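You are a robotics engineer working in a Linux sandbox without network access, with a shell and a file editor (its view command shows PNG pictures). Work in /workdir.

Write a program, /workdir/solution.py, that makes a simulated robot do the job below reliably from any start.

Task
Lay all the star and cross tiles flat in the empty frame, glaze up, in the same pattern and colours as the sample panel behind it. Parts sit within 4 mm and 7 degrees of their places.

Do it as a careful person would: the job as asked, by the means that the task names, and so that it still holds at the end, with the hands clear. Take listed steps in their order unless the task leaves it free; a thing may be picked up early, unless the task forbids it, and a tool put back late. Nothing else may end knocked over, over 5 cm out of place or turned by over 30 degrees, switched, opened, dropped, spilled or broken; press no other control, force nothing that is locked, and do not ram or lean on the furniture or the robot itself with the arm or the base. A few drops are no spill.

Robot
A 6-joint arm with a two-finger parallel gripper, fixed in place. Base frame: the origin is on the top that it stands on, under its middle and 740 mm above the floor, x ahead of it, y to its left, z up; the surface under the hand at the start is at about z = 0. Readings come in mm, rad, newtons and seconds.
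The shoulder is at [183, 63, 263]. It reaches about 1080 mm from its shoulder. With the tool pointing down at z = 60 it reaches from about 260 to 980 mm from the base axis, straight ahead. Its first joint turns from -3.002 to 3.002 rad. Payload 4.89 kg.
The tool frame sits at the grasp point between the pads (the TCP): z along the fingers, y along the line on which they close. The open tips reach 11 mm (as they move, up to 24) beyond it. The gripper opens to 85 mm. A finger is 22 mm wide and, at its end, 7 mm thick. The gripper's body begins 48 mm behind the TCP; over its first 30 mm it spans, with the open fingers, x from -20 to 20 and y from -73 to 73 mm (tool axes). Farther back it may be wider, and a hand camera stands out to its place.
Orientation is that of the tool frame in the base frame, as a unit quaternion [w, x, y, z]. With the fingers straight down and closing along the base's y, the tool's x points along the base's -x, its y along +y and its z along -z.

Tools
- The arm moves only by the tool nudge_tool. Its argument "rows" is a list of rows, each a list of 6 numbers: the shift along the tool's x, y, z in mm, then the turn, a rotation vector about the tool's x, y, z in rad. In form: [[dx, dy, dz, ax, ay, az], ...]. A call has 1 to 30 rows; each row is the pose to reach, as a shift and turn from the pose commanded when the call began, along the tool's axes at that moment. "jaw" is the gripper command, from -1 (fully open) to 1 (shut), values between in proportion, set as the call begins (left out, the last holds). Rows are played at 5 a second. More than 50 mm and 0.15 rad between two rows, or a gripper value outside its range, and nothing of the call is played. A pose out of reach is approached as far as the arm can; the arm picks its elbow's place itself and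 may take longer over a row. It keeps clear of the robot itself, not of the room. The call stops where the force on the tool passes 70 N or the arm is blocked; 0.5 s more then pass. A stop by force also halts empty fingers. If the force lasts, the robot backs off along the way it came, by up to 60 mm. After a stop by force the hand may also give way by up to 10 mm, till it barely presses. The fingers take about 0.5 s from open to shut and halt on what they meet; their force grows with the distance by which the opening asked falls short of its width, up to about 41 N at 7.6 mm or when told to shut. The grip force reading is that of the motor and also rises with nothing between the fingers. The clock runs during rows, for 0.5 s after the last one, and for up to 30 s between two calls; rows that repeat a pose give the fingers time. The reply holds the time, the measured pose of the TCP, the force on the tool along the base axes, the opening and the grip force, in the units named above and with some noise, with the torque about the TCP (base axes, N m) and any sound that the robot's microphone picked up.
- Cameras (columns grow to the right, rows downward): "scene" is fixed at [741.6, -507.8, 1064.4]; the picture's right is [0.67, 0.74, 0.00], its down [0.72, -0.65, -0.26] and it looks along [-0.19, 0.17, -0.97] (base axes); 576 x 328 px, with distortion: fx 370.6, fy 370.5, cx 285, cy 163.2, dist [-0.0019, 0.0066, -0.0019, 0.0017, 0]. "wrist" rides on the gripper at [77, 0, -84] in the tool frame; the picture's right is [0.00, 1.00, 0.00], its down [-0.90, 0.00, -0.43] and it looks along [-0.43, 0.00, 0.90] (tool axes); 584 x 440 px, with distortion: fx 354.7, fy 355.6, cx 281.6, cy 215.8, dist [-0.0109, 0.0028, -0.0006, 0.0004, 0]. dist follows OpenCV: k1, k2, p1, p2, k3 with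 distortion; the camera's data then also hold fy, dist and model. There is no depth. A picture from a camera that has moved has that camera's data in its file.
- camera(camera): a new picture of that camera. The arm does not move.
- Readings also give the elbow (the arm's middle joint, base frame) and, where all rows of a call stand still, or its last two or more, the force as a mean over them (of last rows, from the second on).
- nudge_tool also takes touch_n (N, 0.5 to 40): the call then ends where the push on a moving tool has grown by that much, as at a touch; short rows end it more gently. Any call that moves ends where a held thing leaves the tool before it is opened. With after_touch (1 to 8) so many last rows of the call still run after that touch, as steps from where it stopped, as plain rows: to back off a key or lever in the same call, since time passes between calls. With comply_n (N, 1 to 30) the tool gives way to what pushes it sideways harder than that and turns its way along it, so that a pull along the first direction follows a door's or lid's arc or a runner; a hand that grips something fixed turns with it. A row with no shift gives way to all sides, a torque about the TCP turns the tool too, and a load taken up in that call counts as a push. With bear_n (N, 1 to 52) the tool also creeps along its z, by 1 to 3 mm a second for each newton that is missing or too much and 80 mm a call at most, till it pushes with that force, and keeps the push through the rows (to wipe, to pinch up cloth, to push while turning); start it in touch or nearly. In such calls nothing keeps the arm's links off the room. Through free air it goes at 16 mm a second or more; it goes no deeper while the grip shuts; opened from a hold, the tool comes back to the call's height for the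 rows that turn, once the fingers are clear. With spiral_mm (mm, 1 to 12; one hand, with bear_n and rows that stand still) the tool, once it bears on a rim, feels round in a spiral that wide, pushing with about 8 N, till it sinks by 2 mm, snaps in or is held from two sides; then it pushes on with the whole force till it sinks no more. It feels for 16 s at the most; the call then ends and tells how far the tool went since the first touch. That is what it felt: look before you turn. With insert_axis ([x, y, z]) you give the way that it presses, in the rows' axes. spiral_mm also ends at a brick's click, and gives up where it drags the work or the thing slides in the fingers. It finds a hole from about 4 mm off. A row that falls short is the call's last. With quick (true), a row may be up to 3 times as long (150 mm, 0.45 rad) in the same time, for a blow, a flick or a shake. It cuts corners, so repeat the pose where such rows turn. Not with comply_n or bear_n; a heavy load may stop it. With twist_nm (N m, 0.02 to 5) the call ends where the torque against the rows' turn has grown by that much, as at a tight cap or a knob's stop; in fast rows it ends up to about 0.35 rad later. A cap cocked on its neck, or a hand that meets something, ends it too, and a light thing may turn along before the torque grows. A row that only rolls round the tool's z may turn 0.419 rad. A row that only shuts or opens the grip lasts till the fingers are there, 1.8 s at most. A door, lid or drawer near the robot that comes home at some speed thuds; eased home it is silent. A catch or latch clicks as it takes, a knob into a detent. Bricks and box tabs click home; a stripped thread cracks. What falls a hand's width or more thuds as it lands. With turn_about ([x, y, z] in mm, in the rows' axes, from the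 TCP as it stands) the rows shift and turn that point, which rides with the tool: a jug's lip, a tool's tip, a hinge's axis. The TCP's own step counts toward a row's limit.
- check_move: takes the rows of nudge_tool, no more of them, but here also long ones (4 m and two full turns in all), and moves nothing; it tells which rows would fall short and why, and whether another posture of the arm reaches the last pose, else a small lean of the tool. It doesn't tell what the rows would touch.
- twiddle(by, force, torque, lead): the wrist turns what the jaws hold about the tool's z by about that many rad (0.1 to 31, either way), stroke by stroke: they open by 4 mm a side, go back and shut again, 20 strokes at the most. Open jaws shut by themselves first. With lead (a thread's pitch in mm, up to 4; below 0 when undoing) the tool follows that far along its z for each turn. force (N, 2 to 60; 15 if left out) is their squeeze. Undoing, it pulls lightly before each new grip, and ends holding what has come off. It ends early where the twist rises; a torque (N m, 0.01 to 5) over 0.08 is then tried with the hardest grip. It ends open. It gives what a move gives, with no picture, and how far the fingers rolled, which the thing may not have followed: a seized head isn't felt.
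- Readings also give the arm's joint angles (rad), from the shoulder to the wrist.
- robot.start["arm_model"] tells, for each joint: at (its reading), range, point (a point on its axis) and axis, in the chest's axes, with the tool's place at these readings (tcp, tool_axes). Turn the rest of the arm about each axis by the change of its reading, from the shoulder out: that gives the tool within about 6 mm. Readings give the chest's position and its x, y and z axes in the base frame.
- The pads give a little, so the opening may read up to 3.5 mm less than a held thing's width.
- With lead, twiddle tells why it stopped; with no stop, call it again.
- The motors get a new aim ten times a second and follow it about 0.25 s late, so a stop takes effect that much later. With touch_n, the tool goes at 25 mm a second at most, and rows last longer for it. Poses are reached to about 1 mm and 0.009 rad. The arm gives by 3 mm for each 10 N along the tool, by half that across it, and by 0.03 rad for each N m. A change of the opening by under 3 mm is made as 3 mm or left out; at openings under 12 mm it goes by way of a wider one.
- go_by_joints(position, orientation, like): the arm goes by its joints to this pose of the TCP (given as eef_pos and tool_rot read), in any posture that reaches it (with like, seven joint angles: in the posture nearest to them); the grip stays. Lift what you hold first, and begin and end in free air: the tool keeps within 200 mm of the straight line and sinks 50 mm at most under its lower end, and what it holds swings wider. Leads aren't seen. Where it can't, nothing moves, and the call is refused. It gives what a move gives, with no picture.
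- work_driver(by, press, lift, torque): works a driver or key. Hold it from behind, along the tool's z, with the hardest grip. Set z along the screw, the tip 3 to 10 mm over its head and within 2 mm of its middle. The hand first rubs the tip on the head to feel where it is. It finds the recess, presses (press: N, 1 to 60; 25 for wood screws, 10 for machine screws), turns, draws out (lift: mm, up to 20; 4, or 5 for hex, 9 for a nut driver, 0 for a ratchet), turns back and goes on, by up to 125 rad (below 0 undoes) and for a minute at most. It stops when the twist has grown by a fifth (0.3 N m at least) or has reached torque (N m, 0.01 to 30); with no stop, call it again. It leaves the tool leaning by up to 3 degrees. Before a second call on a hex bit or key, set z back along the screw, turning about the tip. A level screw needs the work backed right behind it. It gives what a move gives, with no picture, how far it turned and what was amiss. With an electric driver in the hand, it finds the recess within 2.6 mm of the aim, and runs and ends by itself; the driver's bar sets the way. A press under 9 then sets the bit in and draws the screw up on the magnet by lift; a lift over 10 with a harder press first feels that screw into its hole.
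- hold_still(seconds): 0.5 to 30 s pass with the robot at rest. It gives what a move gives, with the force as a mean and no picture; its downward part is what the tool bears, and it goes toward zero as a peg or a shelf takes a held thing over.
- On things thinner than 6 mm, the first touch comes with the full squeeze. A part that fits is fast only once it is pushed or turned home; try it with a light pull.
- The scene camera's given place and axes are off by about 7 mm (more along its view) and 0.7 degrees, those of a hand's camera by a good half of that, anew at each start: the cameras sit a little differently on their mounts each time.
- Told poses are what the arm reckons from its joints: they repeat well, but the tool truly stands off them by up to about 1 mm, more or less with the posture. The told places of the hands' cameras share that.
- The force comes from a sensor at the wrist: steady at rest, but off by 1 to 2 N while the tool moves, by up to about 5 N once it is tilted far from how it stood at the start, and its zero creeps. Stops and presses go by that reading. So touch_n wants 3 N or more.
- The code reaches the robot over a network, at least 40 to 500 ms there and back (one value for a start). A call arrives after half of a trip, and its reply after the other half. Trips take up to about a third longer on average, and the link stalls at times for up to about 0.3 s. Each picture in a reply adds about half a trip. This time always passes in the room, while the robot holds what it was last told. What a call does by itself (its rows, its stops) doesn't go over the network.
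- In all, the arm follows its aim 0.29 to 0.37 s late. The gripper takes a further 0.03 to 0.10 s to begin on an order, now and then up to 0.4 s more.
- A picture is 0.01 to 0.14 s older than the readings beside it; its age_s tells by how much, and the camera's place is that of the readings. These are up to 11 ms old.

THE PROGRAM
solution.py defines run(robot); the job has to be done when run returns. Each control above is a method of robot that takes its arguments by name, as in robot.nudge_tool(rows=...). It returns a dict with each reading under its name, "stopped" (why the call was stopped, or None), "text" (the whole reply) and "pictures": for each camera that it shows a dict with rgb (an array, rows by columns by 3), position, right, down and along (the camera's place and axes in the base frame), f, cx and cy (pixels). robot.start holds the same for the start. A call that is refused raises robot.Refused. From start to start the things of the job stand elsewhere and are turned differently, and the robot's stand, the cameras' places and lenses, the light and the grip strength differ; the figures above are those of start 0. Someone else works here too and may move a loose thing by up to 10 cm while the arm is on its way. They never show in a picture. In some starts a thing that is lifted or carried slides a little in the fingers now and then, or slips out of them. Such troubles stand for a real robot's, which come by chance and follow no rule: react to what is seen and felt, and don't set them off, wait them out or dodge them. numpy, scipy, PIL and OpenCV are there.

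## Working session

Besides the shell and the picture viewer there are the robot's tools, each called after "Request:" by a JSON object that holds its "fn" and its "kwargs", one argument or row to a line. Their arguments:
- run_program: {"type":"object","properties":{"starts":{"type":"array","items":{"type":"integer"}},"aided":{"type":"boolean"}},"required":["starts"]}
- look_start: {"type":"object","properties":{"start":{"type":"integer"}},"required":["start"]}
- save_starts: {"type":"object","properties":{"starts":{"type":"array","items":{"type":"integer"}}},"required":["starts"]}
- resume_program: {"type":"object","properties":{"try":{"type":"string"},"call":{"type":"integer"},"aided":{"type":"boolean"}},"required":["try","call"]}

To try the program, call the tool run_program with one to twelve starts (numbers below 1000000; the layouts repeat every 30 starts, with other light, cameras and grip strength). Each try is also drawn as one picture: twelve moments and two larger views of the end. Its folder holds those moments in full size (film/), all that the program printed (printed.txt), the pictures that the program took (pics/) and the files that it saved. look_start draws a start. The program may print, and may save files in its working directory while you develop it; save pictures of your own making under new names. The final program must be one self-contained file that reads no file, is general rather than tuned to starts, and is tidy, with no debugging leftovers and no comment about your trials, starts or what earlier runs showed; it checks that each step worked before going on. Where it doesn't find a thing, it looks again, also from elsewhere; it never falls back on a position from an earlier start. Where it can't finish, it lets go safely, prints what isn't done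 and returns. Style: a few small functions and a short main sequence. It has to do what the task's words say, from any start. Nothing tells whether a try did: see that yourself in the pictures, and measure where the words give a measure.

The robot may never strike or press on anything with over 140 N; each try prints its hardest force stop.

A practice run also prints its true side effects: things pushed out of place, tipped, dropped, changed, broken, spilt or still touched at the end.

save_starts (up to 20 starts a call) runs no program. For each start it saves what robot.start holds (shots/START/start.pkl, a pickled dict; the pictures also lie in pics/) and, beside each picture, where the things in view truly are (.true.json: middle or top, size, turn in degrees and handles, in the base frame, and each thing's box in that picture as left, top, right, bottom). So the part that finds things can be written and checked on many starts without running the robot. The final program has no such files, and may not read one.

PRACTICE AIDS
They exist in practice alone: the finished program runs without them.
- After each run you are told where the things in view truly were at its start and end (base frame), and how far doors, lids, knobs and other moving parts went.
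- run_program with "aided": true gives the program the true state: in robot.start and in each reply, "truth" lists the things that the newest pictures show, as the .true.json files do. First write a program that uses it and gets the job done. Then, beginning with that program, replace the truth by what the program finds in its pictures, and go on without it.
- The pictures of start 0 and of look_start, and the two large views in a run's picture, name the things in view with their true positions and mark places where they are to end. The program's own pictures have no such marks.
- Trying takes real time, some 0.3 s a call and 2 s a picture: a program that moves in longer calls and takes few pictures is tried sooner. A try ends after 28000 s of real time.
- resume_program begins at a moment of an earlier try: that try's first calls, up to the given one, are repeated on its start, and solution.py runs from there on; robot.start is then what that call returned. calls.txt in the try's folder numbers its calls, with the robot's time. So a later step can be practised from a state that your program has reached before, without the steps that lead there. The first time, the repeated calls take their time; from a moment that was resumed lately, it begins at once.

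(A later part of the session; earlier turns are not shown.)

```bash
cd /workdir && cat src/p3_arm.py
```

```text
# ---------------------------------------------------------------- the arm

SHOULDER_AXIS = np.array([60.0, 0.0, 263.0])
UPPER_ARM, FOREARM, WRIST_OFFSET, WRIST_LINK, HAND = 425.0, 392.0, 134.0, 100.0, 242.0
SPAN, SWING_LIMIT, ROLL_LIMIT = (154.0, 800.0), 2.1, 2.88    # shoulder to wrist; first and last joint
OWN_BODY = [((-125, -245, 60), (152, 115, 102)), ((-10, -70, 0), (130, 70, 330))]    # plate and column
POST, POST_BERTH = (-57.0, -188.0), 65.0    # the post on the plate, and how far the robot keeps from it
OPEN, CRUISE = 85.0, 70.0    # the widest opening; the least height of the TCP when it travels


class Stuck(Exception):
    """The job can't go on."""


def hand_pose(yaw, tilt=0.0):
    """Fingers down, camera looking along yaw; a positive tilt turns the fingers toward the camera's side."""
    return level(yaw=yaw) @ pose(turn=(0, np.pi + tilt, 0))


def tip_reach(opening):
    """How far the fingertips stand beyond the TCP."""
    return np.interp(opening, [21, 34, 43, 55, 68, 77, 85], [24.1, 23.2, 22.1, 19.7, 16.7, 13.9, 11.0])


def finger_points(opening):
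    """Points on the lower ends of the fingers, in the tool's axes."""
    profile = [(out, up) for up in range(0, 21, 4) for out in (0, np.interp(up, [0, 10, 20], [7.5, 10, 15]))]
    return np.array([[x, side * (opening / 2 + out), tip_reach(opening) - up]
                     for side in (-1, 1) for x in (-11, -4, 4, 11) for out, up in profile])


def hand_bodies(opening):
    """Convex bodies that cover the hand in the wrist picture, in the tool's axes."""
    y, z = opening / 2, tip_reach(opening)
    pad = [(10, y, z - 0.5), (10, y + 9, z - 0.5), (11, y, z - 40), (14, y + 17, z - 20)]
    links = [(15, y + 2, z - 32), (17, y + 20, z - 22), (20, 0, -58), (20, y / 2 + 55, -45)]
    return [[(front * x, side * y, z) for x, y, z in body for front in (-1, 1)]
            for body in (pad, links) for side in (-1, 1)]


def wrist_axes(positions, fingers):
    """For tool positions and finger directions: the wrist, the shoulder's axis and the wrist link's."""
    wrist = positions - HAND * fingers
    x, y = (wrist - SHOULDER_AXIS)[:, :2].T
    swing = np.arctan2(y, x) - np.arcsin(np.minimum(WRIST_OFFSET / np.hypot(x, y), 1))
    side = np.c_[-np.sin(swing), np.cos(swing), 0 * swing]
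    link = np.cross(fingers, side)
    return wrist, side, link / norm(link, axis=1, keepdims=True)


def roll_of(tools):
    """The last joint's angle at these tool poses."""
    link = wrist_axes(tools[:, :3, 3], tools[:, :3, 2])[2]
    return np.arctan2((link * tools[:, :3, 1]).sum(1), -(link * tools[:, :3, 0]).sum(1))


def arm_balls(tools):
    """Balls that cover arm and hand at these tool poses, and how far the joints are from their ends."""
    wrist, side, link = wrist_axes(tools[:, :3, 3], tools[:, :3, 2])
    ahead, up = np.cross(side, [0, 0, 1]), np.array([0, 0, 1])
    far_end = wrist - WRIST_LINK * link - WRIST_OFFSET * side
    out, high = ((far_end - SHOULDER_AXIS) * ahead).sum(1), far_end[:, 2] - SHOULDER_AXIS[2]
    span = np.hypot(out, high)
    lean = np.arctan2(out, high) - np.arccos(np.clip(
        (UPPER_ARM ** 2 + span ** 2 - FOREARM ** 2) / (2 * UPPER_ARM * span), -1, 1))
    elbow = SHOULDER_AXIS + UPPER_ARM * (np.sin(lean)[:, None] * ahead + np.cos(lean)[:, None] * up)

    def on_tool(*point):
        return tools[:, :3, :3] @ point + tools[:, :3, 3]

    rods = [((SHOULDER_AXIS + elbow) / 2 + 138 * side, elbow + 138 * side, 55, 5),
            (elbow + 20 * side, elbow + 147 * side, 58, 3), (elbow + 7 * side, far_end + 7 * side, 42, 10),
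            (far_end - 13 * side, far_end + 134 * side, 44, 5), (wrist - 110 * link, wrist + 10 * link, 44, 4),
            (on_tool(0, 0, -HAND - 20), on_tool(0, 0, -95), 43, 5), (on_tool(50, 0, -100), on_tool(80, 0, -95), 26, 2),
            (on_tool(0, -50, -55), on_tool(0, 50, -55), 25, 4), (on_tool(0, -40, -10), on_tool(0, 40, -10), 16, 4)]
    centres = np.stack([a + s * (b - a) for a, b, _, n in rods for s in np.linspace(0, 1, n)], 1)
    radii = np.array([radius for _, _, radius, n in rods for _ in range(n)])
    sideways, swing = abs((tools[:, :3, 2] * side).sum(1)), abs(np.arctan2(ahead[:, 1], ahead[:, 0]))
    spare = np.min([span - SPAN[0], SPAN[1] - span, out - 60, 300 * (SWING_LIMIT - swing),
                    300 * (ROLL_LIMIT - abs(roll_of(tools))), 300 * (0.76 - sideways)], 0)
    return centres, radii, spare


def box_gap(points, low, high):
    beyond = np.maximum(np.subtract(low, points), points - np.array(high))
    return norm(np.maximum(beyond, 0), axis=-1) + np.minimum(beyond.max(-1), 0)


def clearance(tools, panels):
    """The room that the arm has at each tool pose; below zero where it has none or can't reach.

    The sample leans on a stand, and the table ends at a wall behind that.  The last balls are the gripper's,
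    which may come near the table; what the fingers meet down there is left to finger_gap.
    """
    tools = np.asarray(tools)
    centres, radii, spare = arm_balls(tools)
    gaps = [box_gap(centres, *box) - radii for box in OWN_BODY]
    gaps.append(norm(centres[..., :2] - POST, axis=-1) - POST_BERTH - radii)
    gaps.append(centres[:, :-8, 2] - radii[:-8] - 15)
    for panel in panels:
        on_table = apply(inv(beneath(panel)), centres)
        gaps += [box_gap(apply(inv(panel), centres), (-140, -100, -30), (140, 100, 0)) - radii,
                 box_gap(on_table[:, :-4], (*FOOT[0], 0), (*FOOT[2], FOOT_TOP)) - radii[:-4],
                 box_gap(on_table, (-140, 20, 0), (140, 115, 160)) - radii,
                 190 - on_table[..., 1] - radii]
    return np.minimum(np.hstack(gaps).min(1), np.where(spare > 0, 15 + spare, spare))


def path(start, goal, step, turn=0.13):
    """Evenly spaced tool poses along a straight line, rolling the way the last joint allows."""
    ends = np.array([start, goal])
    rolls = roll_of(ends)

    def at(s):
        def blend(pair):
            return np.outer(1 - s, pair[0]) + np.outer(s, pair[1])

        position, z, roll = blend(ends[:, :3, 3]), blend(ends[:, :3, 2]), blend(rolls)
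        z /= norm(z, axis=1, keepdims=True)
        link = wrist_axes(position, z)[2]
        x = -np.cos(roll) * link - np.sin(roll) * np.cross(z, link)
        tools = np.tile(np.eye(4), (len(s), 1, 1))
        tools[:, :3] = np.stack([x, np.cross(z, x), z, position], 2)
        return tools

    fine = np.linspace(0, 1, 41)
    tools = at(fine)
    turns = Rotation.from_matrix(tools[:, :3, :3])
    effort = np.maximum(norm(np.diff(tools[:, :3, 3], axis=0), axis=1) / step,
                        (turns[:-1].inv() * turns[1:]).magnitude() / turn)
    effort = np.r_[0, np.cumsum(effort + 1e-9)]
    return list(at(np.interp(np.linspace(0, effort[-1], int(effort[-1]) + 2)[1:], effort, fine)))


class Arm:
    """Moves the hand and takes its pictures."""

    def __init__(self, robot):
        self.robot, self.mount, self.panels, self.hub, self.asked = robot, np.eye(4), [], None, OPEN
        self.read(robot.start)
        self.camera = inv(self.tool) @ told_pose(robot.start["pictures"]["wrist"])

    def read(self, reply):
        self.tool = pose(reply["eef_pos"], Rotation.from_quat(np.roll(reply["tool_rot"], -1)).as_rotvec())
        self.opening, self.stopped = reply["opening"], reply["stopped"]

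    def holds(self):
        return self.opening > self.asked + 4

    def look(self):
        """A wrist view, taken once the arm is at rest, as a picture is older than the pose told with it."""
        time.sleep(0.35)
        picture = self.robot.camera(camera="wrist")["pictures"]["wrist"]
        self.tool = told_pose(picture) @ inv(self.camera)
        return View(picture, self.mount, [apply(self.tool, body) for body in hand_bodies(self.opening)])

    def rows(self, tools):
        return [difference(self.tool, tool).tolist() for tool in tools]

    def follow(self, tools, opening=None, **options):
        """Plays tool poses; False where the robot stopped on the way."""
        if opening is not None:
            options["jaw"], self.asked = float(np.clip(1 - 2 * opening / OPEN, -1, 1)), min(opening, OPEN)
        while tools:
            tools = path(self.tool, tools[0], 46, 0.143) + tools[1:]
            self.read(self.robot.nudge_tool(rows=self.rows(tools[:23]), **options))
            if self.stopped:
                self.read(self.robot.hold_still(seconds=0.5))
                return False
            tools = tools[23:]
        return True

    def route(self, goal, height):
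        """The shortest clear way to a pose that crosses the table with the TCP at this height or above.

        Where the arm's reach doesn't allow going straight up so far, the way climbs on a slope.
        """
        ways = []
        for z in (height, height + 50, 260, CRUISE):
            a, b = (raised(T, max(0, z - T[2, 3])) for T in (self.tool, goal))
            ways.append([a, b, goal])
            for T in (a, b) if self.hub is not None else ():
                middle = level(*self.hub[:2], max(height, min(a[2, 3], b[2, 3]))) @ hand_pose(heading(T) + np.pi)
                ways.append([a, middle, b, goal])
        wanted = min(25, *clearance([self.tool, goal], self.panels)) - 3
        best = 5, None
        for way in ways:
            legs = [(a, b) for a, b in zip([self.tool] + way, way) if norm(difference(a, b)) > 1e-6]
            tools = [T for leg in legs for T in path(*leg, 42)] or [goal]
            room = clearance(tools, self.panels).min()
            if room >= wanted:
                return tools
            best = max(best, (room, tools), key=lambda option: option[0])
        return best[1]

    def travel(self, goal, height=CRUISE):
        """Goes to a pose through free air, opening the hand if it is empty; True once it is there."""
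        tools = self.route(goal, height)
        if tools is None or not self.follow(tools, None if self.holds() else OPEN):
            return False
        return norm(difference(self.tool, goal)[:3]) < 10

    def back_out(self, height):
        """From a tight spot, rises to a height and shifts the hand, unturned, to where the arm has more room."""
        top = raised(self.tool, max(0, height - self.tool[2, 3]))
        room = clearance([self.tool, top], self.panels).min()
        ways = [path(top, pose(shift) @ top, 25) for shift in lifted(220 * circle(18))]
        ways = [way for way in ways if clearance(way, self.panels).min() > room - 2]
        if room < 35 and ways:
            self.follow([top] + max(ways, key=lambda way: clearance(way, self.panels).sum()))

    def can_reach(self, *tools):
        return "would fall short" not in self.robot.check_move(rows=self.rows(tools))["text"]

    def settle(self, goal, within, **options):
        """Works off what a move has left over; False where the robot stopped or falls short."""
        for _ in range(4):
            off = difference(self.tool, goal)
            if norm(off[:2]) < within and abs(off[2]) < within and norm(off[3:]) < within / 50:
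                break
            if not self.follow(path(self.tool, goal, 20), **options):
                return False
        return norm(difference(self.tool, goal)[:3]) < 2.5

    def lower(self, goal, within):
        """Goes down to a pose, the last part slowly; False where it touched something first."""
        near = raised(goal, np.clip(self.tool[2, 3] - goal[2, 3], 0, 20))
        return (self.follow(path(self.tool, near, 5) + path(near, goal, 2), touch_n=4)
                and self.settle(goal, within, touch_n=4))

    def sink(self):
        """Goes straight down till what it holds rests on something."""
        self.follow(path(self.tool, raised(self.tool, 20 - self.tool[2, 3]), 3), touch_n=4)

    def grip(self, width=0.0):
        """Grips with the full force, but lets the fingers, which lengthen as they close, go little further."""
        self.follow([self.tool] * 3, width - 14 if width > 26 else 0)

    def rise(self, dz, opening=None):
        """Goes straight up, after the fingers have moved if an opening is given."""
        wait, off = [] if opening is None else [self.tool] * 4, raised(self.tool, 6)
        return self.follow(wait + [off] + path(off, raised(self.tool, dz), 20), opening)

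    def aim(self, point, distance, direction=(0, 0, -1), yaws=np.arange(0, 360, 30) * DEG):
        """Brings a point into the upper middle of the wrist picture and returns that view, or None."""
        lens = self.camera @ self.mount
        ray = lens[:3, :3] @ [0, -0.1, 1]
        tools = np.array([hand_pose(yaw, tilt * DEG) for yaw in yaws for tilt in (-35, -20, -5, 10, 20, 35, 50)])
        tools[:, :3, 3] = point - tools[:, :3, :3] @ (lens[:3, 3] + distance * ray)
        room = clearance(tools, self.panels)
        askew = np.arccos(np.clip(tools[:, :3, :3] @ ray @ direction / norm(ray) / norm(direction), -1, 1))
        cost = askew / 0.25 + abs(roll_of(tools) - roll_of(self.tool[None])) + np.maximum(50 - room, 0) / 10
        usable = (room > 20) & (tools[:, 2, 3] > 85)
        for k in [k for k in np.argsort(cost) if usable[k]][:9:3]:
            if self.travel(tools[k], 85):
                return self.look()
        return None
```

```bash
cd /workdir && sed -n 1,430p src/p4_job.py
```

```text
# ---------------------------------------------------------------- the table as last seen

def turns_of(tile):
    """The poses in which a tile looks the same."""
    count = SYMMETRY[tile.kind]
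    return [tile.pose @ level(yaw=2 * np.pi * k / count) for k in range(count)]


def lies_flat(tile):
    return tile.pose[2, 2] > np.cos(0.01) and min(abs(tile.pose[2, 3] - z) for z in (THICK, LAID)) < 0.5


def overlap(a, b):
    """The share of tile a that lies over or under tile b."""
    edges = tile_edges(a.kind)
    inner = apply(a.pose, edges.points - 3 * edges.normals)[::3]
    return (distance_outside(outline_of(b)[:, :2], inner) < 0).mean() if spread(a.pose, b.pose) < 100 else 0.0


def same_spot(a, b):
    return norm((middle_of(a) - middle_of(b))[:2]) < 30


def height_over(a, b):
    return middle_of(a)[2] - middle_of(b)[2]


class Bench:
    """Where the frame and the tiles are, and which tile belongs where."""

    def __init__(self, frame):
        self.frame, self.sample, self.pattern, self.tiles = frame, None, [], []
        self.doubted = False    # whether something went amiss in the frame since it was last measured
        self.glimpses = []      # where the last view hinted at a missing tile without showing it well enough

    def place(self, index):
        kind, local = self.pattern[index]
        return Tile(kind, raised(self.frame @ local, LAID))

    def in_frame(self, point, margin=0.0):
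        return bool((abs(apply(inv(self.frame), point)[:2]) < OUTSIDE[2] + margin).all())

    def laid(self):
        return [t for t in self.tiles if self.in_frame(middle_of(t))]

    def laid_in_frame_axes(self):
        return [Tile(t.kind, inv(self.frame) @ t.pose) for t in self.laid()]

    def move_frame(self, frame):
        shift = frame @ inv(self.frame)
        self.tiles = [Tile(t.kind, shift @ t.pose) if self.in_frame(middle_of(t)) else t for t in self.tiles]
        self.frame = frame

    def offset(self, tile, index):
        """How far a tile is from a place of the pattern: (distance, angle)."""
        if tile.kind != self.pattern[index].kind:
            return np.inf, np.inf
        place = self.place(index)
        angle = min(norm(difference(T, tile.pose)[3:]) for T in turns_of(place))
        return norm(middle_of(tile) - middle_of(place)), angle

    def seated(self, share):
        """The tiles that lie within this share of the tolerance round a place, by place."""
        return {k: t for t in self.laid() for k in range(len(self.pattern))
                if (np.array(self.offset(t, k)) < share * np.array(TOLERANCE)).all()}

    def done(self):
        """The tiles that are well seated and don't crowd a place that is still empty, by place."""
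        seated = self.seated(0.75)
        holes = [outline_of(self.place(k)) for k in range(len(self.pattern)) if k not in seated]
        return {k: t for k, t in seated.items() if all(gap_between(outline_of(t), hole) > -0.4 for hole in holes)}

    def spare_tiles(self):
        done = self.done().values()
        return [t for t in self.tiles if not any(t is other for other in done)]

    def missing(self):
        return Counter(place.kind for place in self.pattern) - Counter(tile.kind for tile in self.tiles)

    def forget(self, tile):
        self.tiles = [t for t in self.tiles if t is not tile]

    def solids(self, near, but=None):
        """(outline, height) of what stands near a point."""
        (a, b), (c, d) = INSIDE[2], OUTSIDE[2]
        rails = [rectangle(c, (d - b) / 2) + [0, s * (b + d) / 2] for s in (-1, 1)]
        rails += [rectangle((c - a) / 2, d) + [s * (a + c) / 2, 0] for s in (-1, 1)]
        parts = [(INSIDE, FLOOR)] + [(rail, RIM) for rail in rails] if self.in_frame(near, 90) else []
        return ([(turned(part, heading(self.frame)) + self.frame[:2, 3], z) for part, z in parts]
                + [(turned(FOOT, heading(self.sample)) + self.sample[:2, 3], FOOT_TOP)]
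                + [footprint(t) for t in self.tiles if t is not but and norm((middle_of(t) - near)[:2]) < 125])

    def snug(self, index):
        """A place of the pattern, shifted a little where that keeps it clear of its neighbours."""
        place = self.place(index)
        outline = outline_of(place)
        others = [other for other, top in self.solids(middle_of(place))
                  if top > FLOOR and gap_between(other, outline) < 4]

        def merit(shift):
            return min([1.3] + [gap_between(other, outline + shift) for other in others]) - 0.2 * norm(shift)

        steps = np.linspace(-1.6, 1.6, 9)
        return Tile(place.kind, pose(max(((x, y, 0) for x in steps for y in steps), key=merit)) @ place.pose)

    def refine(self, views, tile, reaches=(5, 3, 2, 1, 1)):
        """Fits a tile to the views, as lying flat on table or bed unless it clearly doesn't."""
        free, quality = fit_tile(views, tile, FREE, reaches)
        fits, eye, seen = [(quality - 0.12, free, quality)], views[0].eye, middle_of(free)
        for height in (THICK, LAID):
            middle = eye + (seen - eye) * (height - eye[2]) / (seen[2] - eye[2])
            if self.in_frame(middle, -15) if height == LAID else not self.in_frame(middle):
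                T = level(*middle, heading(free.pose)) @ level(*-OUTLINE[tile.kind].mean(0))
                flat, quality = fit_tile(views, Tile(tile.kind, T), FLAT, (2, 1, 1))
                fits.append((quality, flat, quality))
        return max(fits, key=lambda option: option[0])[1:]

    def shown(self, view, tile):
        """Whether a view would show a tile well enough to judge it."""
        distance = norm(view.eye - middle_of(tile))
        covered = any(height_over(t, tile) > 4 and overlap(tile, t) > 0.1 for t in self.tiles)
        return (distance < 480 and view.eye[2] > 0.6 * distance and in_full_view(view, tile, 0.85)
                and not covered and not fallen(tile))

    def recheck(self, views):
        """Follows the known tiles and forgets those that are gone; True if any was.

        A single view from afar only tells whether a tile is still there.
        """
        kept = []
        for tile in self.tiles:
            showing, quality = [view for view in views if self.shown(view, tile)], 1.0
            if len(showing) == 1 and norm(showing[0].eye - middle_of(tile)) > 240:
                seen, quality = fit_tile(showing, tile, FLAT, (4, 2, 1, 1))
                showing = showing if quality < 0.6 or spread(seen.pose, tile.pose) > 3.5 else []
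            if showing:
                tile, quality = self.refine(showing, tile, (4, 2, 1, 1))
            kept += [tile] * int(quality > 0.55)
        gone, self.tiles = len(kept) < len(self.tiles), kept
        return gone

    def unexplained(self, view, bodies):
        """A view with the known tiles and the sample painted over; with bodies, also their sides and all wood."""
        rest = deepcopy(view)
        rest.erase([apply(self.sample, lifted(OUTSIDE))])
        for tile in self.tiles:
            if not self.shown(view, tile) or fit_tile([view], tile, FLAT, (3, 1))[1] > 0.85:
                rest.erase(faces_of(tile) if bodies else [outline_of(tile)])
        if bodies:
            wood = browns(cv2.blur(view.rgb, (3, 3)))[0]
            rest.erase([apply(beneath(self.sample), lifted(FOOT, z)) for z in (0, FOOT_TOP / 2, FOOT_TOP)])
            rest.erase([apply(self.frame, lifted(OUTSIDE, z)) for z in (0, RIM / 2, RIM)], wood)
        return rest

    def discover(self, view, centre, half):
        """Looks in a view for the tiles that are missing; from close by, also for fallen ones.

        A part of a cross looks like a smaller tile, so all crosses are tried and the largest that fits wins.
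        """
        missing, close, known = list(self.missing()), norm(view.eye - centre) < 320, len(self.tiles)
        if not missing:
            return
        kinds = missing + [kind for kind in CROSSES if kind not in missing and set(missing) & set(CROSSES)]
        rest, bare = self.unexplained(view, False), self.unexplained(view, True)
        down = [t for t in spot_fallen(bare, centre, half, missing) if likeness(bare, t) > 0.7] if close else []
        fits = [self.refine([rest], rough) for height in (THICK, LAID + THICK / 2)
                for rough in spot_tiles(rest, centre, half, height, kinds, 0.3 if close else 0.5)]
        fits.sort(key=lambda f: -f[1] ** 2 * len(tile_edges(f[0].kind).points) ** 0.3 * (1 + 0.2 * lies_flat(f[0])))
        for tile, quality in fits:
            glaze_up = lies_flat(tile) or (tile.kind in STARS and quality > 0.85)
            if self.plausible(rest, tile) and (glaze_up or not any(same_spot(tile, t) for t in down)):
                rest.erase([outline_of(tile)])
                down = [t for t in down if not same_spot(tile, t)]
                self.add(view, tile)
        for tile in down:
            self.add(view, tile)
        self.glimpses = [middle_of(tile) for tile in [t for t, quality in fits if quality > 0.62] + down
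                         if self.missing()[tile.kind] and not any(same_spot(tile, t) for t in self.tiles[known:])]

    def add(self, view, tile):
        """Records a tile if one of its kind is missing and the view shows all of it."""
        if in_full_view(view, tile) and self.missing()[tile.kind]:
            self.tiles.append(tile)

    def plausible(self, view, tile):
        """Whether a view bears a tile out, at a place where one can lie."""
        middle = middle_of(tile)
        return (fit_tile([view], tile, STEADY, (1,))[1] > (0.7 if lies_flat(tile) else 0.62)
                and (lies_flat(tile) or (THICK - 3 < middle[2] < LAID + 30 and norm(view.eye - middle) < 320))
                and (tile.kind not in STARS or glaze_of(view, tile.pose) == tile.kind) and not fallen(tile)
                and not any(abs(height_over(tile, t)) < 4 and overlap(tile, t) > 0.2 for t in self.tiles))

    def track_frame(self, view):
        """Follows the frame; False where the view doesn't show it as expected."""
        frame, quality = fit_frame(view, self.frame, self.laid_in_frame_axes(), STEADY, (4, 2, 1, 1))
        if quality > 0.48:
            self.move_frame(frame)
        return quality > 0.48


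# ---------------------------------------------------------------- taking stock

def glimpse_frame(arm):
    """Rough poses of the frame from either camera, turning the hand on the spot for further looks."""
    pictures = list(arm.robot.start["pictures"].values())
    for roll in (None, -1.5, 0.0, 1.5, 2.8, -2.8):
        if roll is not None:
            goal = raised(arm.tool, max(0, 330 - arm.tool[2, 3])) @ level(yaw=roll - roll_of(arm.tool[None])[0])
            arm.travel(goal, 330)
            pictures = [arm.robot.camera(camera=name)["pictures"][name] for name in ("scene", "wrist")]
        score, frame = max((spot_frame(View(picture)) for picture in pictures), key=lambda match: match[0])
        if score > 0.55:
            yield frame


def sample_guesses(frame):
    """The sample leans behind one of the frame's long sides."""
    return [frame @ level(yaw=yaw) @ pose((0, 310, 130), (62 * DEG, 0, 0)) for yaw in (0, np.pi)]


# Views of the frame: the hand's turn, the distance, the lean of the line of sight, and its offset to the side.
ALL_ROUND = [(2.2, 350, 0.1, 80), (0.8, 230, 0.5, 0), (-0.8, 340, 0.0, -80), (-2.2, 210, 0.4, 0)]


def find_frame(arm):
    """Finds the frame and, from views all round it, how the wrist camera sits on its mount."""
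    for frame in glimpse_frame(arm):
        arm.panels, arm.hub = sample_guesses(frame), frame[:3, 3]
        arm.back_out(330)
        outward, way = np.arctan2(frame[1, 3], frame[0, 3]) - 0.25, -np.sign(roll_of(arm.tool[None])[0] + 1e-9)
        views = []
        for turn, distance, lean, aside in ALL_ROUND:
            facing = level(*frame[:3, 3], outward + way * turn)
            view = arm.aim(apply(facing, (0, aside, 0)), distance, facing[:3, :3] @ (lean, 0, -1),
                           heading(facing) + np.array([-0.3, 0, 0.3]))
            if view is not None and not views:
                score, nearer = spot_frame(view, frame[:3, 3], 350)
                frame = nearer if score > 0.55 else frame
            views += [view] * (view is not None)
        if len(views) >= 3:
            mount, frame, quality = calibrate(views, frame)
            if quality > 0.85:
                arm.mount = mount
                return frame
    raise Stuck("the empty frame wasn't found")


def keep_frame(arm, bench, view):
    """True if the frame is where it was.  Where a view doesn't show that, looks for it from higher up."""
    if bench.track_frame(view):
        return True
    for distance, lean in ((400, 0), (360, 0.4), (360, -0.4)):
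        view = arm.aim(bench.frame[:3, 3], distance, bench.frame[:3, :3] @ (lean, 0, -1))
        for rough in (bench.frame, spot_frame(view, bench.frame[:3, 3], 350, False)[1]) if view else ():
            rough = rough @ level(yaw=np.pi * (rough[:3, 0] @ bench.frame[:3, 0] < 0))
            frame, quality = fit_frame(view, rough, bench.laid_in_frame_axes(), FLAT, (8, 4, 2, 1, 1))
            if quality > 0.7:
                moved = norm(difference(bench.frame, frame) * [1, 1, 1, 150, 150, 150])
                bench.move_frame(frame)
                return moved < 1.5
    raise Stuck("the frame is no longer to be seen")


def read_sample(arm, bench):
    """Finds the sample panel and takes the pattern from it."""
    guesses = sample_guesses(bench.frame)
    scene = View(arm.robot.start["pictures"]["scene"])
    guesses.sort(key=lambda guess: -np.ptp(scene.plan(guess, 100, 5)[0], axis=2).mean())
    for distance, aside in ((340, 0), (400, 0.3), (400, -0.3)):
        for guess in guesses:
            view = arm.aim(guess[:3, 3], distance, guess[:3, :3] @ [aside, -0.2, -1],
                           heading(guess) + np.array([60, 75, 90, 105, 120]) * DEG)
            panel = view and spot_panel(view, guess)
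            if panel is None:
                continue
            colours = [glaze_of(view, panel @ place) for place in STAR_PLACES]
            if None not in colours:
                if (panel[:3, 3] - bench.frame[:3, 3]) @ bench.frame[:3, 1] < 0:
                    bench.frame = bench.frame @ level(yaw=np.pi)
                arm.panels, bench.sample = [panel], panel
                bench.pattern = CROSS_PLACES + [Tile(*star) for star in zip(colours, STAR_PLACES)]
                return
    raise Stuck("the sample panel wasn't found")


def observe(arm, bench, view, centre, half):
    """Brings the record up to date with a view; False where that had to be broken off."""
    if view is None or (bench.in_frame(centre) and not keep_frame(arm, bench, view)):
        return False
    bench.discover(view, centre, half)
    if bench.recheck([view]):
        bench.discover(view, centre, half)
    return True


# Points of the table round the frame, in its axes, the likeliest first.
ROUND = [(300, 190), (300, -90), (0, 170), (-290, 160), (-290, -90), (0, -230), (280, -260),
         (450, 50), (280, 330), (-280, 320), (-420, 30), (-250, -260)]


def survey(arm, bench):
    """Looks round the table, then closely where the scene camera hints at a tile, in the frame and all round,
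    till every tile of the pattern has been seen."""
    points = list(apply(bench.frame, lifted([(-70, 0), (70, 0)] + ROUND, THICK)))
    for point in points[2:]:
        if bench.missing():
            observe(arm, bench, arm.aim(point, 360), point, 300)
    for point in hints(arm, bench) + points:
        look_for(arm, bench, point)


def hints(arm, bench):
    """Points where the scene camera shows something like a missing tile."""
    if not bench.missing():
        return []
    scene = View(arm.robot.camera(camera="scene")["pictures"]["scene"])
    scene.erase([apply(bench.sample, lifted(OUTSIDE))])
    points = [middle_of(t) for t in spot_tiles(scene, bench.frame[:3, 3], 560, THICK, list(bench.missing()), 0.5)]
    return [p for p in points if all(norm((middle_of(t) - p)[:2]) > 45 for t in bench.tiles)][:4]


def look_for(arm, bench, point, but=Counter()):
    """Looks from close by and from several sides round a point for the missing tiles, but for some.

    What a view only gives a glimpse of gets a look of its own.
    """
    point = np.array([*point[:2], THICK])
    for distance, lean in ((260, (0, 0)), (220, (0.3, 0.2)), (220, (-0.3, 0.2)), (240, (0, -0.4))):
        if bench.missing() - but:
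            seen = observe(arm, bench, arm.aim(point, distance, (*lean, -1)), point, 220)
            if seen and bench.glimpses and bench.missing() - but:
                spot = np.array([*bench.glimpses[0][:2], LAID])
                observe(arm, bench, arm.aim(spot, 220, (*lean, -1)), spot, 150)


# ---------------------------------------------------------------- gripping

# In the tile's axes: where the pads meet it, the way the camera looks, the width between the pads,
# how far the tips go below the glaze, and how much less this grip is liked than the best.
Grip = namedtuple("Grip", "x y yaw width depth cost")
GRIPS = {
    "cross": [Grip(0, 0, 45, 52.3, 9, 0), Grip(24.5, 0, 0, 21.4, 9, 2), Grip(24.5, 0, 180, 21.4, 9, 4)],
    "edge": [Grip(0, 24.5, 90, 21.4, 9, 0), Grip(0, 24.5, -90, 21.4, 9, 2),
             Grip(0, 19.8, 0, 37.6, 6, 4), Grip(0, 19.8, 180, 37.6, 6, 4)],
    "corner": [Grip(24.5, 5.85, 0, 9.7, 6, 0), Grip(5.85, 24.5, 90, 9.7, 6, 0),
               Grip(24.5, 5.85, 180, 9.7, 6, 8), Grip(5.85, 24.5, -90, 9.7, 6, 8)],
    **{kind: [Grip(0, 0, 0, 77.2, 6, 0), Grip(0, 0, 22.5, 68.2, 6, 7)] for kind in STARS}}
TILTS = np.array([10, 20, 30, 38, 45, -10, -18, -26, -33]) * DEG    # for where an upright hand won't do
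SHALLOW, DEEP = 3.5, 11.5
Plan = namedtuple("Plan", "cost tool width opening direct")
HOVER = 50.0    # how far above its grip the hand looks at a tile


def finger_gap(tool, openings, solids):
    """The least sideways gap between the fingers and whatever reaches up to them."""
    points = apply(tool, np.vstack([finger_points(opening) for opening in openings]))
    low = [(outline, points[points[:, 2] < top + 1]) for outline, top in solids]
    return min([distance_outside(outline, p).min() for outline, p in low if len(p)] + [20 * (points[:, 2].min() > 1)])


def finger_lift(tool, openings, solids):
    """How far the tool must stay above a pose for the fingers to clear what is under them."""
    points = apply(tool, np.vstack([finger_points(opening) for opening in openings]))
    heights = [(points[distance_outside(outline, points) < 1.5, 2], top) for outline, top in solids]
    return max([top + 1.3 - z.min() for z, top in heights if len(z)] + [1.3 - points[:, 2].min(), 0])


@lru_cache(None)
def grip_pose(kind, grip, tilt, depth):
    """The tool's pose on a tile, in the tile's axes; depth is that of the pads' lowest corners.

    Slanted fingers are moved along the pads till they clear the rest of the tile.
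    """
    for shift in (0, 2, -2, 4, -4, 6, -6, 8, -8):
        tips = level(grip.x, grip.y, 11 * abs(np.sin(tilt)) - depth, grip.yaw * DEG) @ level(shift) @ hand_pose(0, tilt)
        tool = tips @ level(z=-tip_reach(grip.width))
        if finger_gap(raised(tool, THICK), [grip.width + 12], [(OUTLINE[kind], THICK)]) > 2.5:
            break
    return tool


def room_cost(arm, tools, above):
    """Grows as the arm's room shrinks at tool poses and above them; infinite where there is too little."""
    room = np.minimum(clearance(tools, arm.panels), clearance([raised(T, above) for T in tools], arm.panels))
    return np.where(room > 10, np.maximum(35 - room, 0) / 5, np.inf)


def plan_grips(arm, bench, tile, place):
    """The ways to pick a tile up, best first; a direct one also allows laying it in its place."""
    others, plans = bench.solids(middle_of(tile), tile), []
    for grip in GRIPS[tile.kind]:
        for tilt, depth in [(0, grip.depth), (0, SHALLOW)] + [(tilt, DEEP) for tilt in TILTS]:
            hold = grip_pose(tile.kind, grip, tilt, depth)
            tools = np.array([T @ hold for T in turns_of(tile)])
            laying = room_cost(arm, [T @ hold for T in turns_of(place)], 25).min() if tilt == 0 else np.inf
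            costs = grip.cost + room_cost(arm, tools, HOVER) + min(laying, 15) + 6 * abs(tilt) + 8 * (depth == SHALLOW)
            costs += 0.5 * abs(roll_of(tools) - roll_of(arm.tool[None]))
            for tool, cost in zip(tools, costs):
                for play in (12, 7) if cost < np.inf else ():
                    opening = min(grip.width + play, OPEN)
                    gap = finger_gap(tool, (grip.width, opening), others)
                    if gap > 1.5:
                        tight = 1.5 * max(5 - gap, 0) + (play < 10)
                        plans.append(Plan(cost + tight, tool, grip.width, opening, laying < 15))
    return sorted(plans, key=lambda plan: plan.cost)


def look_closely(arm, bench, tile, place):
    """The tile as seen from just above, and from a second side unless it lies flat; None if it is gone."""
    point = middle_of(tile)
    hovers = [raised(plan.tool, HOVER) for plan in plan_grips(arm, bench, tile, place)[:4]]
    view = arm.look() if any(arm.travel(hover) for hover in hovers) else arm.aim(point, 220)
    if not observe(arm, bench, view, point, 150):
        return None
    alike = [t for t in bench.spare_tiles() if t.kind == tile.kind and spread(t.pose, tile.pose) < 25 and not fallen(t)]
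    tile = min(alike, key=lambda t: spread(t.pose, tile.pose), default=None)
    if tile is None or lies_flat(tile):
        return tile
    across = (view.eye - point) * [1, 1, 0]
    other = arm.aim(middle_of(tile), 220, 0.45 * across / max(norm(across), 1) - [0, 0, 1])
    bench.forget(tile)
    tile, quality = bench.refine([v for v in (view, other) if v], tile, (8, 5, 3, 2, 1, 1))
    bench.tiles += [tile] * int(quality > 0.55)
    return tile if quality > 0.55 else None


def grasp(arm, plans, tries):
    """Shuts the fingers on a tile, by another plan after each failed try.  Returns the plan, or None."""
    for plan in (plans[2 * tries:] + plans[:2 * tries])[:12]:
        above, off = raised(plan.tool, 20), difference(arm.tool, plan.tool)
```

```bash
cd /workdir && sed -n 430,840p src/p4_job.py
```

```text
        above, off = raised(plan.tool, 20), difference(arm.tool, plan.tool)
        if (norm(off[3:]) > 0.3 or spread(arm.tool, above) > 30) and not arm.travel(raised(plan.tool, HOVER)):
            continue
        if not arm.can_reach(above, plan.tool):
            continue
        arm.follow(path(arm.tool, above, 15) + [above] * 2, plan.opening)
        if arm.settle(above, 1.2) and arm.lower(plan.tool, 0.9):
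            arm.grip(plan.width)
            if -4.5 < arm.opening - plan.width < (3 if plan.direct else 9):
                return plan
        arm.rise(HOVER, plan.opening)
        break
    return None


def feel_held(arm, view, held):
    """The held tile's pose in the tool's axes as far as a view shows it, or None if it has slid away."""
    expected = Tile(held.kind, arm.tool @ held.pose)
    if view.shows(posed_edges(expected).points).sum() < 12:
        return held
    fits = [(*fit_tile([view], expected, sigmas, reaches), doubt) for sigmas, doubt in ((FLAT, 0), (FREE, 0.06))
            for reaches in ((3, 2, 1, 1), (9, 6, 4, 2, 1, 1))]
    tile, quality, _ = max(fits, key=lambda option: option[1] - option[2])
    return Tile(held.kind, inv(arm.tool) @ tile.pose) if quality > 0.6 else None


def best_landing(arm, bench, held, targets, extra=0.0):
    """Of these poses for the held tile, the best to let go at: (the pose, the tool's pose), or None."""
    tools = np.array([T @ inv(held.pose) for T in targets])
    costs = extra + room_cost(arm, tools, 25) + 0.5 * abs(roll_of(tools) - roll_of(arm.tool[None]))
    options = []
    for k in [k for k in np.argsort(costs) if costs[k] < np.inf][:8]:
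        lift = max(1.0, finger_lift(tools[k], (arm.opening, arm.opening + 8), bench.solids(targets[k][:3, 3])))
        options.append((costs[k] + lift, targets[k], raised(tools[k], lift)))
    return min(options, key=lambda option: option[0])[1:] if options else None


def carry(arm, bench, held, target):
    """Carries the held tile to above a pose, higher if it is held by a leg and may droop; False where that failed."""
    top = max([LAID] + [footprint(tile)[1] for tile in bench.tiles]) + 20 * (SYMMETRY[held.kind] == 1)
    above = raised(target, top + 10 - body_of(Tile(held.kind, target))[:, 2].min()) @ inv(held.pose)
    return arm.travel(above, above[2, 3] + 40 * max(slope(target), slope(arm.tool @ held.pose))) and arm.holds()


def let_go(arm, bench, held, play):
    bench.tiles.append(Tile(held.kind, arm.tool @ held.pose))
    arm.rise(30, arm.opening + play)


def lay(arm, bench, held, index):
    """Lays the held tile in its place.  Returns the tile as it is held where that can't be done."""
    for _ in range(4):
        landing = best_landing(arm, bench, held, turns_of(bench.place(index))) if arm.holds() else None
        if landing is None or not carry(arm, bench, held, landing[0]):
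            break
        view = arm.look()
        seen = feel_held(arm, view, held)
        if seen is None:
            break
        held = seen
        outline = outline_of(Tile(held.kind, arm.tool @ held.pose))
        view.hide(np.vstack([outline + [0, 0, 1], outline - [0, 0, THICK]]))
        if not keep_frame(arm, bench, view):
            continue
        landing = best_landing(arm, bench, held, turns_of(bench.snug(index)))
        if landing is None or slope(landing[1]) > 15 * DEG or not carry(arm, bench, held, landing[0]):
            break
        target, tool = landing
        if arm.settle(raised(tool, LAID + THICK + 4 - (tool @ held.pose)[2, 3]), 0.9):
            arm.lower(tool, 0.6)
        if arm.holds() and arm.tool[2, 3] - tool[2, 3] < 3:
            let_go(arm, bench, Tile(held.kind, inv(arm.tool) @ target), 8)
            return None
        arm.rise(20)
    return held


def spot_cost(arm, bench, spot, here):
    """Grows as a spot of the table leaves less room for a tile and an upright hand, or is no short way off."""
    point = spot[:3, 3]
    gap = min([distance_outside(outline, [point])[0] for outline, _ in bench.solids(point)] + [70])
    if gap < TIP + 7:
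        return np.inf
    hands = [raised(spot, 30) @ hand_pose(yaw) for yaw in np.arange(0, 360, 45) * DEG]
    return (70 - gap) / 3 + 2 * np.median(room_cost(arm, hands, HOVER)) + abs(spread(spot, here) - 80) / 100


def free_landing(arm, bench, held, here, rests, hold=None):
    """The best landing on the table round the frame for a tile that is to rest in one of these ways, or None.

    Where a hold is given (a tool pose in the tile's axes), the arm should have room to take it up again by that.
    """
    spots = [bench.frame @ level(x, y) for x in range(-330, 331, 30) for y in range(-230, 171, 30)]
    spots = sorted(((spot_cost(arm, bench, T, here), T) for T in spots), key=lambda spot: spot[0])[:40]
    costs, targets = zip(*((cost, T @ level(yaw=yaw) @ rest)
                           for (cost, T), yaw, rest in product(spots, np.arange(0, 360, 30) * DEG, rests)))
    later = 0 if hold is None else np.minimum(room_cost(arm, np.array(targets) @ hold, HOVER), 40)
    return best_landing(arm, bench, held, targets, np.array(costs) + later)


def set_aside(arm, bench, held, rests, hold=None):
    """Puts the held tile down on a free spot, or else right where it is."""
    landing = free_landing(arm, bench, held, arm.tool @ held.pose, rests, hold)
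    if landing is not None and carry(arm, bench, held, landing[0]):
        arm.lower(landing[1], 1.5)
    elif arm.holds():
        arm.sink()
    if arm.holds():
        let_go(arm, bench, held, 14)


# ---------------------------------------------------------------- freeing a tile that no grip fits

def slide(arm, bench, tile, goal, tries):
    """Slides a tile to a pose under the shut fingertips, or under their lower edge where the hand must slant."""
    spots, others = {(grip.x, grip.y) for grip in GRIPS[tile.kind]}, bench.solids(middle_of(tile), tile)
    tools = [tile.pose @ level(*spot) @ hand_pose(yaw * DEG, tilt) @ level(11 * np.sign(tilt), 0, -tip_reach(0))
             for spot, yaw, tilt in product(spots, range(0, 360, 30), [0, *TILTS])]
    costs = room_cost(arm, tools, HOVER) + [30 * slope(T) + max(3 - finger_gap(T, [0], others), 0) for T in tools]
    usable = [tools[k] for k in np.argsort(costs) if costs[k] < np.inf]
    for tool in (usable[tries:] + usable[:tries])[:4]:
        if arm.travel(raised(tool, HOVER), 100):
            arm.grip()
            if arm.settle(raised(tool, 12), 1.2):
                arm.lower(raised(tool, -2), 1.5)
                stroke = path(arm.tool, goal @ inv(tile.pose) @ arm.tool, 3, 0.05)
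                arm.follow([arm.tool] * 5 + stroke, bear_n=6, insert_axis=(-arm.tool[2, :3]).tolist())
                bench.forget(tile)
            arm.rise(HOVER)
            return


def way_out(arm, bench, tile):
    """The straight shift that leaves a tile, and an upright hand over it, the most room."""
    outline, low = outline_of(tile), body_of(tile)[:, 2].min()
    others = [other for other, top in bench.solids(middle_of(tile), tile) if top > low + 2]

    def room(shift):
        return min([14] + [gap_between(other, outline + shift) for other in others])

    least, shifts = min(room(0), 0) - 0.5, [np.zeros(3)]
    for way in lifted(circle(24)):
        shifts += takewhile(lambda shift: room(shift) > least, np.outer(range(4, 49, 4), way))
    x, y, _ = middle_of(tile)
    hands = [pose(shift) @ level(x, y, CRUISE) @ hand_pose(np.arctan2(y, x)) for shift in shifts]
    merits = 0.2 * np.minimum(clearance(hands, arm.panels), 30) + [room(shift) - 0.05 * norm(shift) for shift in shifts]
    return shifts[np.argmax(merits)]


def take_neighbour(arm, bench, tile):
    """Sets aside a neighbour of a tile, if possible one that alone keeps the fingers from it."""
    options = []
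    for other in bench.tiles:
        if other is not tile and not fallen(other) and gap_between(outline_of(other), outline_of(tile)) < 12:
            plans, without = plan_grips(arm, bench, other, other), copy(bench)
            without.forget(other)
            if plans:
                options.append((plans[0].cost + 100 * (not plan_grips(arm, without, tile, tile)), other, plans))
    _, other, plans = min(options, key=lambda option: option[0], default=(0, None, []))
    if grasp(arm, plans, 0):
        bench.forget(other)
        set_aside(arm, bench, Tile(other.kind, inv(arm.tool) @ other.pose), [resting(other.kind).pose])


def make_room(arm, bench, tile, tries):
    shift = way_out(arm, bench, tile)
    if shift.any() and tries % 2 == 0:
        slide(arm, bench, tile, pose(shift) @ tile.pose, tries)
    else:
        take_neighbour(arm, bench, tile)


# ---------------------------------------------------------------- righting a fallen tile

def measure_fallen(arm, bench, tile):
    """A fallen tile as seen from two sides, or None if it isn't there."""
    point, across = body_of(tile).mean(0), tile.pose[:3, 2 if slope(tile.pose) > 0.8 else 0]
    views = [arm.aim(point, 210, lean * across - [0, 0, 1]) for lean in (0.4, -0.4)]
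    views = [bench.unexplained(view, True) for view in views if view is not None]
    roughs = [t for view in views for t in spot_fallen(view, point, 70, [tile.kind]) if same_spot(t, tile)]
    fits = [fit_fallen(views, t, ground) for t in roughs for ground in (FLOOR * bench.in_frame(point), None)]
    fits = [(t, score) for t, score in fits if score > 0.65 and fallen(t) and -5 < body_of(t)[:, 2].min() < LAID + 8]
    return max(fits, key=lambda option: option[1], default=(None, 0))[0]


def crest_of(tile):
    """A spot on the glaze near the top of a standing tile, with x pointing at its back."""
    outline, away = outline_of(tile), np.arctan2(-tile.pose[1, 2], -tile.pose[0, 2])
    top = outline[:, 2].max()
    return level(*outline[outline[:, 2] > top - 12, :2].mean(0), top - 10, away)


def can_topple(bench, tile):
    """Whether a standing tile has room to come down on its back."""
    outline, low = outline_of(tile), body_of(tile)[:, 2].min()
    down = outline + np.outer(outline[:, 2] - low + THICK, crest_of(tile)[:3, 0])
    return all(gap_between(other, down) > 0 for other, top in bench.solids(middle_of(tile)) if top > low + 4)


def move_standing(arm, bench, tile):
    """Pinches a standing tile by its faces and stands it on a free spot."""
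    crest, solids = crest_of(tile), bench.solids(middle_of(tile))
    tools = [crest @ level(THICK / 2, 0, tip_reach(THICK)) @ hand_pose(yaw * DEG) for yaw in (-90, 90)]
    plans = [Plan(cost, tool, THICK, 2 * THICK, False) for cost, tool in zip(room_cost(arm, tools, HOVER), tools)
             if cost < np.inf and finger_gap(tool, (THICK, 2 * THICK), solids) > 1]
    if grasp(arm, sorted(plans, key=lambda plan: plan.cost), 0):
        rest = resting(tile.kind, 90, np.arctan2(-tile.pose[2, 1], -tile.pose[2, 0]) / DEG)
        set_aside(arm, bench, Tile(tile.kind, inv(arm.tool) @ crest @ inv(crest_of(rest)) @ rest.pose), [rest.pose])
        arm.rise(HOVER)


def topple(arm, bench, tile, tries):
    """Pushes a standing tile over onto its back with the shut fingers, rising as it tips."""
    face, solids, options = crest_of(tile), bench.solids(middle_of(tile)), []
    for quarter, tilt in product(range(4), [0, *TILTS]):
        hand = hand_pose(quarter * np.pi / 2, tilt) @ level(z=-tip_reach(0))
        start, end = face @ level(-21, 0, -3) @ hand, face @ level(21, 0, 6) @ hand
        tight = max(4 - min(finger_gap(T, [0], solids) for T in (start, end)), 0)
        options.append((room_cost(arm, [start, end], HOVER).max() + 8 * abs(tilt) + 3 * tight, start, end))
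    options = sorted((option for option in options if option[0] < np.inf), key=lambda option: option[0])
    for _, start, end in (options[tries:] + options[:tries])[:6]:
        if arm.travel(raised(start, HOVER), 100) and arm.can_reach(start, end):
            arm.grip()
            if arm.lower(start, 1.5):
                arm.follow(path(arm.tool, end, 4), touch_n=5)
            arm.rise(HOVER)
            return


def stand_up(arm, bench, tile, tries):
    """Takes a tile that lies on its face with a slanted hand and sets it down on a side.

    Where there is no room for that, it only moves the tile to where there is.
    """
    mirror = (0.5 ** 0.5, 0.5 ** 0.5, 0) if tile.kind == "corner" else (0, 1, 0)
    twin = Tile(tile.kind, tile.pose @ pose((0, 0, -THICK), np.pi * np.array(mirror)))
    sides = [T for side in SIDES[tile.kind] for T in turns_of(resting(tile.kind, 90, side))]

    def sides_for(tool):
        """Those that can go down with the pads level and the camera on top of the hand."""
        rises = [(side @ inv(tile.pose) @ tool)[2] for side in sides]
        return [side for side, (x, y, z, _) in zip(sides, rises) if x > 0 and abs(y) < 0.1 and z < -0.42]

    def can_stand(tool):
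        held, rests = Tile(tile.kind, inv(tool) @ tile.pose), sides_for(tool)
        return bool(rests) and free_landing(arm, bench, held, tile.pose, rests) is not None

    plans = plan_grips(arm, bench, twin, twin)
    plan = grasp(arm, [plan for plan in plans if tries % 2 == 0 and can_stand(plan.tool)] + plans, tries // 2)
    if not plans:
        make_room(arm, bench, twin, tries)
    elif plan is not None:
        held = Tile(tile.kind, inv(arm.tool) @ tile.pose)
        if can_stand(plan.tool):
            set_aside(arm, bench, held, sides_for(plan.tool))
        else:
            tools = (twin.pose @ grip_pose(tile.kind, grip, tilt, DEEP) for tilt in TILTS for grip in GRIPS[tile.kind])
            hold = next((inv(tile.pose) @ tool for tool in tools if can_stand(tool)), None)
            set_aside(arm, bench, held, [resting(tile.kind, 180).pose], hold)
        arm.rise(HOVER)


def turn_tile(arm, bench, tile, tries):
    """Brings a fallen tile a quarter turn nearer to lying glaze up, and looks what came of it."""
    missing, point = bench.missing(), middle_of(tile)
    bench.forget(tile)
    tile = measure_fallen(arm, bench, tile)
    if tile is not None:
        if slope(tile.pose) < 0.8:
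            stand_up(arm, bench, tile, tries)
        elif can_topple(bench, tile) == (tries % 2 == 0):
            topple(arm, bench, tile, tries)
        else:
            move_standing(arm, bench, tile)
        point = arm.tool[:3, 3]
    look_for(arm, bench, point, missing)


# ---------------------------------------------------------------- the job

MOST_MOVES = 80


def next_move(bench, tried):
    """(tile, place, tries so far) to go on with: fallen tiles, strays in the frame, crosses, and last stars."""
    moves, done = [], bench.done()
    for tile in bench.spare_tiles():
        tries = sum(t.kind == tile.kind and spread(t.pose, tile.pose) < 10 and fallen(t) == fallen(tile) for t in tried)
        stray = bench.in_frame(middle_of(tile), 10)
        for index in range(len(bench.pattern)) if tries < 5 else ():
            place = bench.place(index)
            if place.kind == tile.kind and index not in done:
                taken = any(t is not tile and overlap(place, t) > 0.1 for t in bench.tiles)
                distance = norm(middle_of(tile) - middle_of(place))
                rank = (tries // 3, not fallen(tile), taken, not stray, -round(middle_of(tile)[2] / 5) * stray,
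                        tile.kind in STARS, tries // 2, round(spread(tile.pose, bench.frame)),
                        distance if stray else -distance)
                moves.append((rank, tile, index, tries))
    return min(moves, key=lambda move: move[0])[1:] if moves else None


def look_at_place(arm, bench, index):
    """Backs off from a place and checks the tiles there."""
    point = middle_of(bench.place(index))
    above = level(*(point - 15 * arm.tool[:3, 0] - arm.tool[:3, 3])[:2], 85 - arm.tool[2, 3]) @ arm.tool
    observe(arm, bench, arm.look() if arm.travel(above) else arm.aim(point, 220), point, 150)


def bring(arm, bench, tile, index, plans, tries):
    """Picks a tile up and lays it in its place, or else on a spot from where it can be taken better."""
    plan = grasp(arm, plans, tries)
    if plan is None:
        return
    bench.forget(tile)
    held = Tile(tile.kind, inv(arm.tool) @ tile.pose)
    held = lay(arm, bench, held, index) if plan.direct else held
    if held is None:
        look_at_place(arm, bench, index)
    elif arm.holds():
        set_aside(arm, bench, held, [resting(held.kind).pose])
    bench.doubted |= plan.direct and index not in bench.done()


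def move_tile(arm, bench, tile, index, tries):
    """One try at getting a tile nearer to its place, and a search if a tile was lost on the way."""
    missing, point, place = bench.missing(), middle_of(tile), bench.place(index)
    tile = look_closely(arm, bench, tile, place)
    if tile is not None:
        plans = plan_grips(arm, bench, tile, place)
        home = min(turns_of(place), key=lambda T: norm(difference(T, tile.pose)[3:]))
        if plans:
            bring(arm, bench, tile, index, plans, tries)
        elif norm(difference(home, tile.pose) * [1, 1, 5, 30, 30, 30]) < 12:
            slide(arm, bench, tile, home, tries)
        else:
            make_room(arm, bench, tile, tries)
        point = arm.tool[:3, 3]
    look_for(arm, bench, point, missing)


def inspect(arm, bench):
    """Measures the tiles in the frame from two sides."""
    for _ in range(3):
        point = raised(bench.frame, LAID)[:3, 3]
        views = [arm.aim(point, 270, bench.frame[:3, :3] @ (lean, 0, -1)) for lean in (0.3, -0.3)]
        views = [view for view in views if view is not None]
        if views and keep_frame(arm, bench, views[-1]):
            bench.recheck(views)
            bench.doubted = False
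            return
    raise Stuck("the frame can't be looked at")


def lay_panel(arm, bench):
    """Brings tile after tile to its place, till a last look shows nothing more that can be done."""
    tried, sought, inspected = [], None, False
    while len(tried) < MOST_MOVES:
        if bench.doubted:
            inspect(arm, bench)
        if bench.missing() and bench.missing() != sought:
            survey(arm, bench)
            sought = bench.missing()
        move = next_move(bench, tried)
        if move is not None:
            tile, index, tries = move
            tried.append(tile)
            if fallen(tile):
                turn_tile(arm, bench, tile, tries)
            else:
                move_tile(arm, bench, tile, index, tries)
            inspected = False
        elif not inspected:
            inspect(arm, bench)
            sought, inspected = None, True
        else:
            return


def withdraw(arm):
    """Sets down whatever is still held and takes the hand clear."""
    if arm.holds():
        arm.sink()
        arm.rise(30, arm.opening + 8)
    if arm.tool[2, 3] < 120:
        arm.rise(140 - arm.tool[2, 3])


def report(bench):
    if bench is None or not bench.pattern:
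        print("Not done: no tile was laid.")
        return
    seated = bench.seated(1)
    undone = [place.kind for k, place in enumerate(bench.pattern) if k not in seated]
    if undone:
        print("Not done: these tiles aren't in their places:", ", ".join(undone))
    else:
        print("All tiles lie in the frame as in the sample.")


def run(robot):
    arm, bench = Arm(robot), None
    try:
        bench = Bench(find_frame(arm))
        read_sample(arm, bench)
        lay_panel(arm, bench)
    except (Stuck, robot.Refused) as reason:
        print("Stopped:", reason)
    withdraw(arm)
    report(bench)
```

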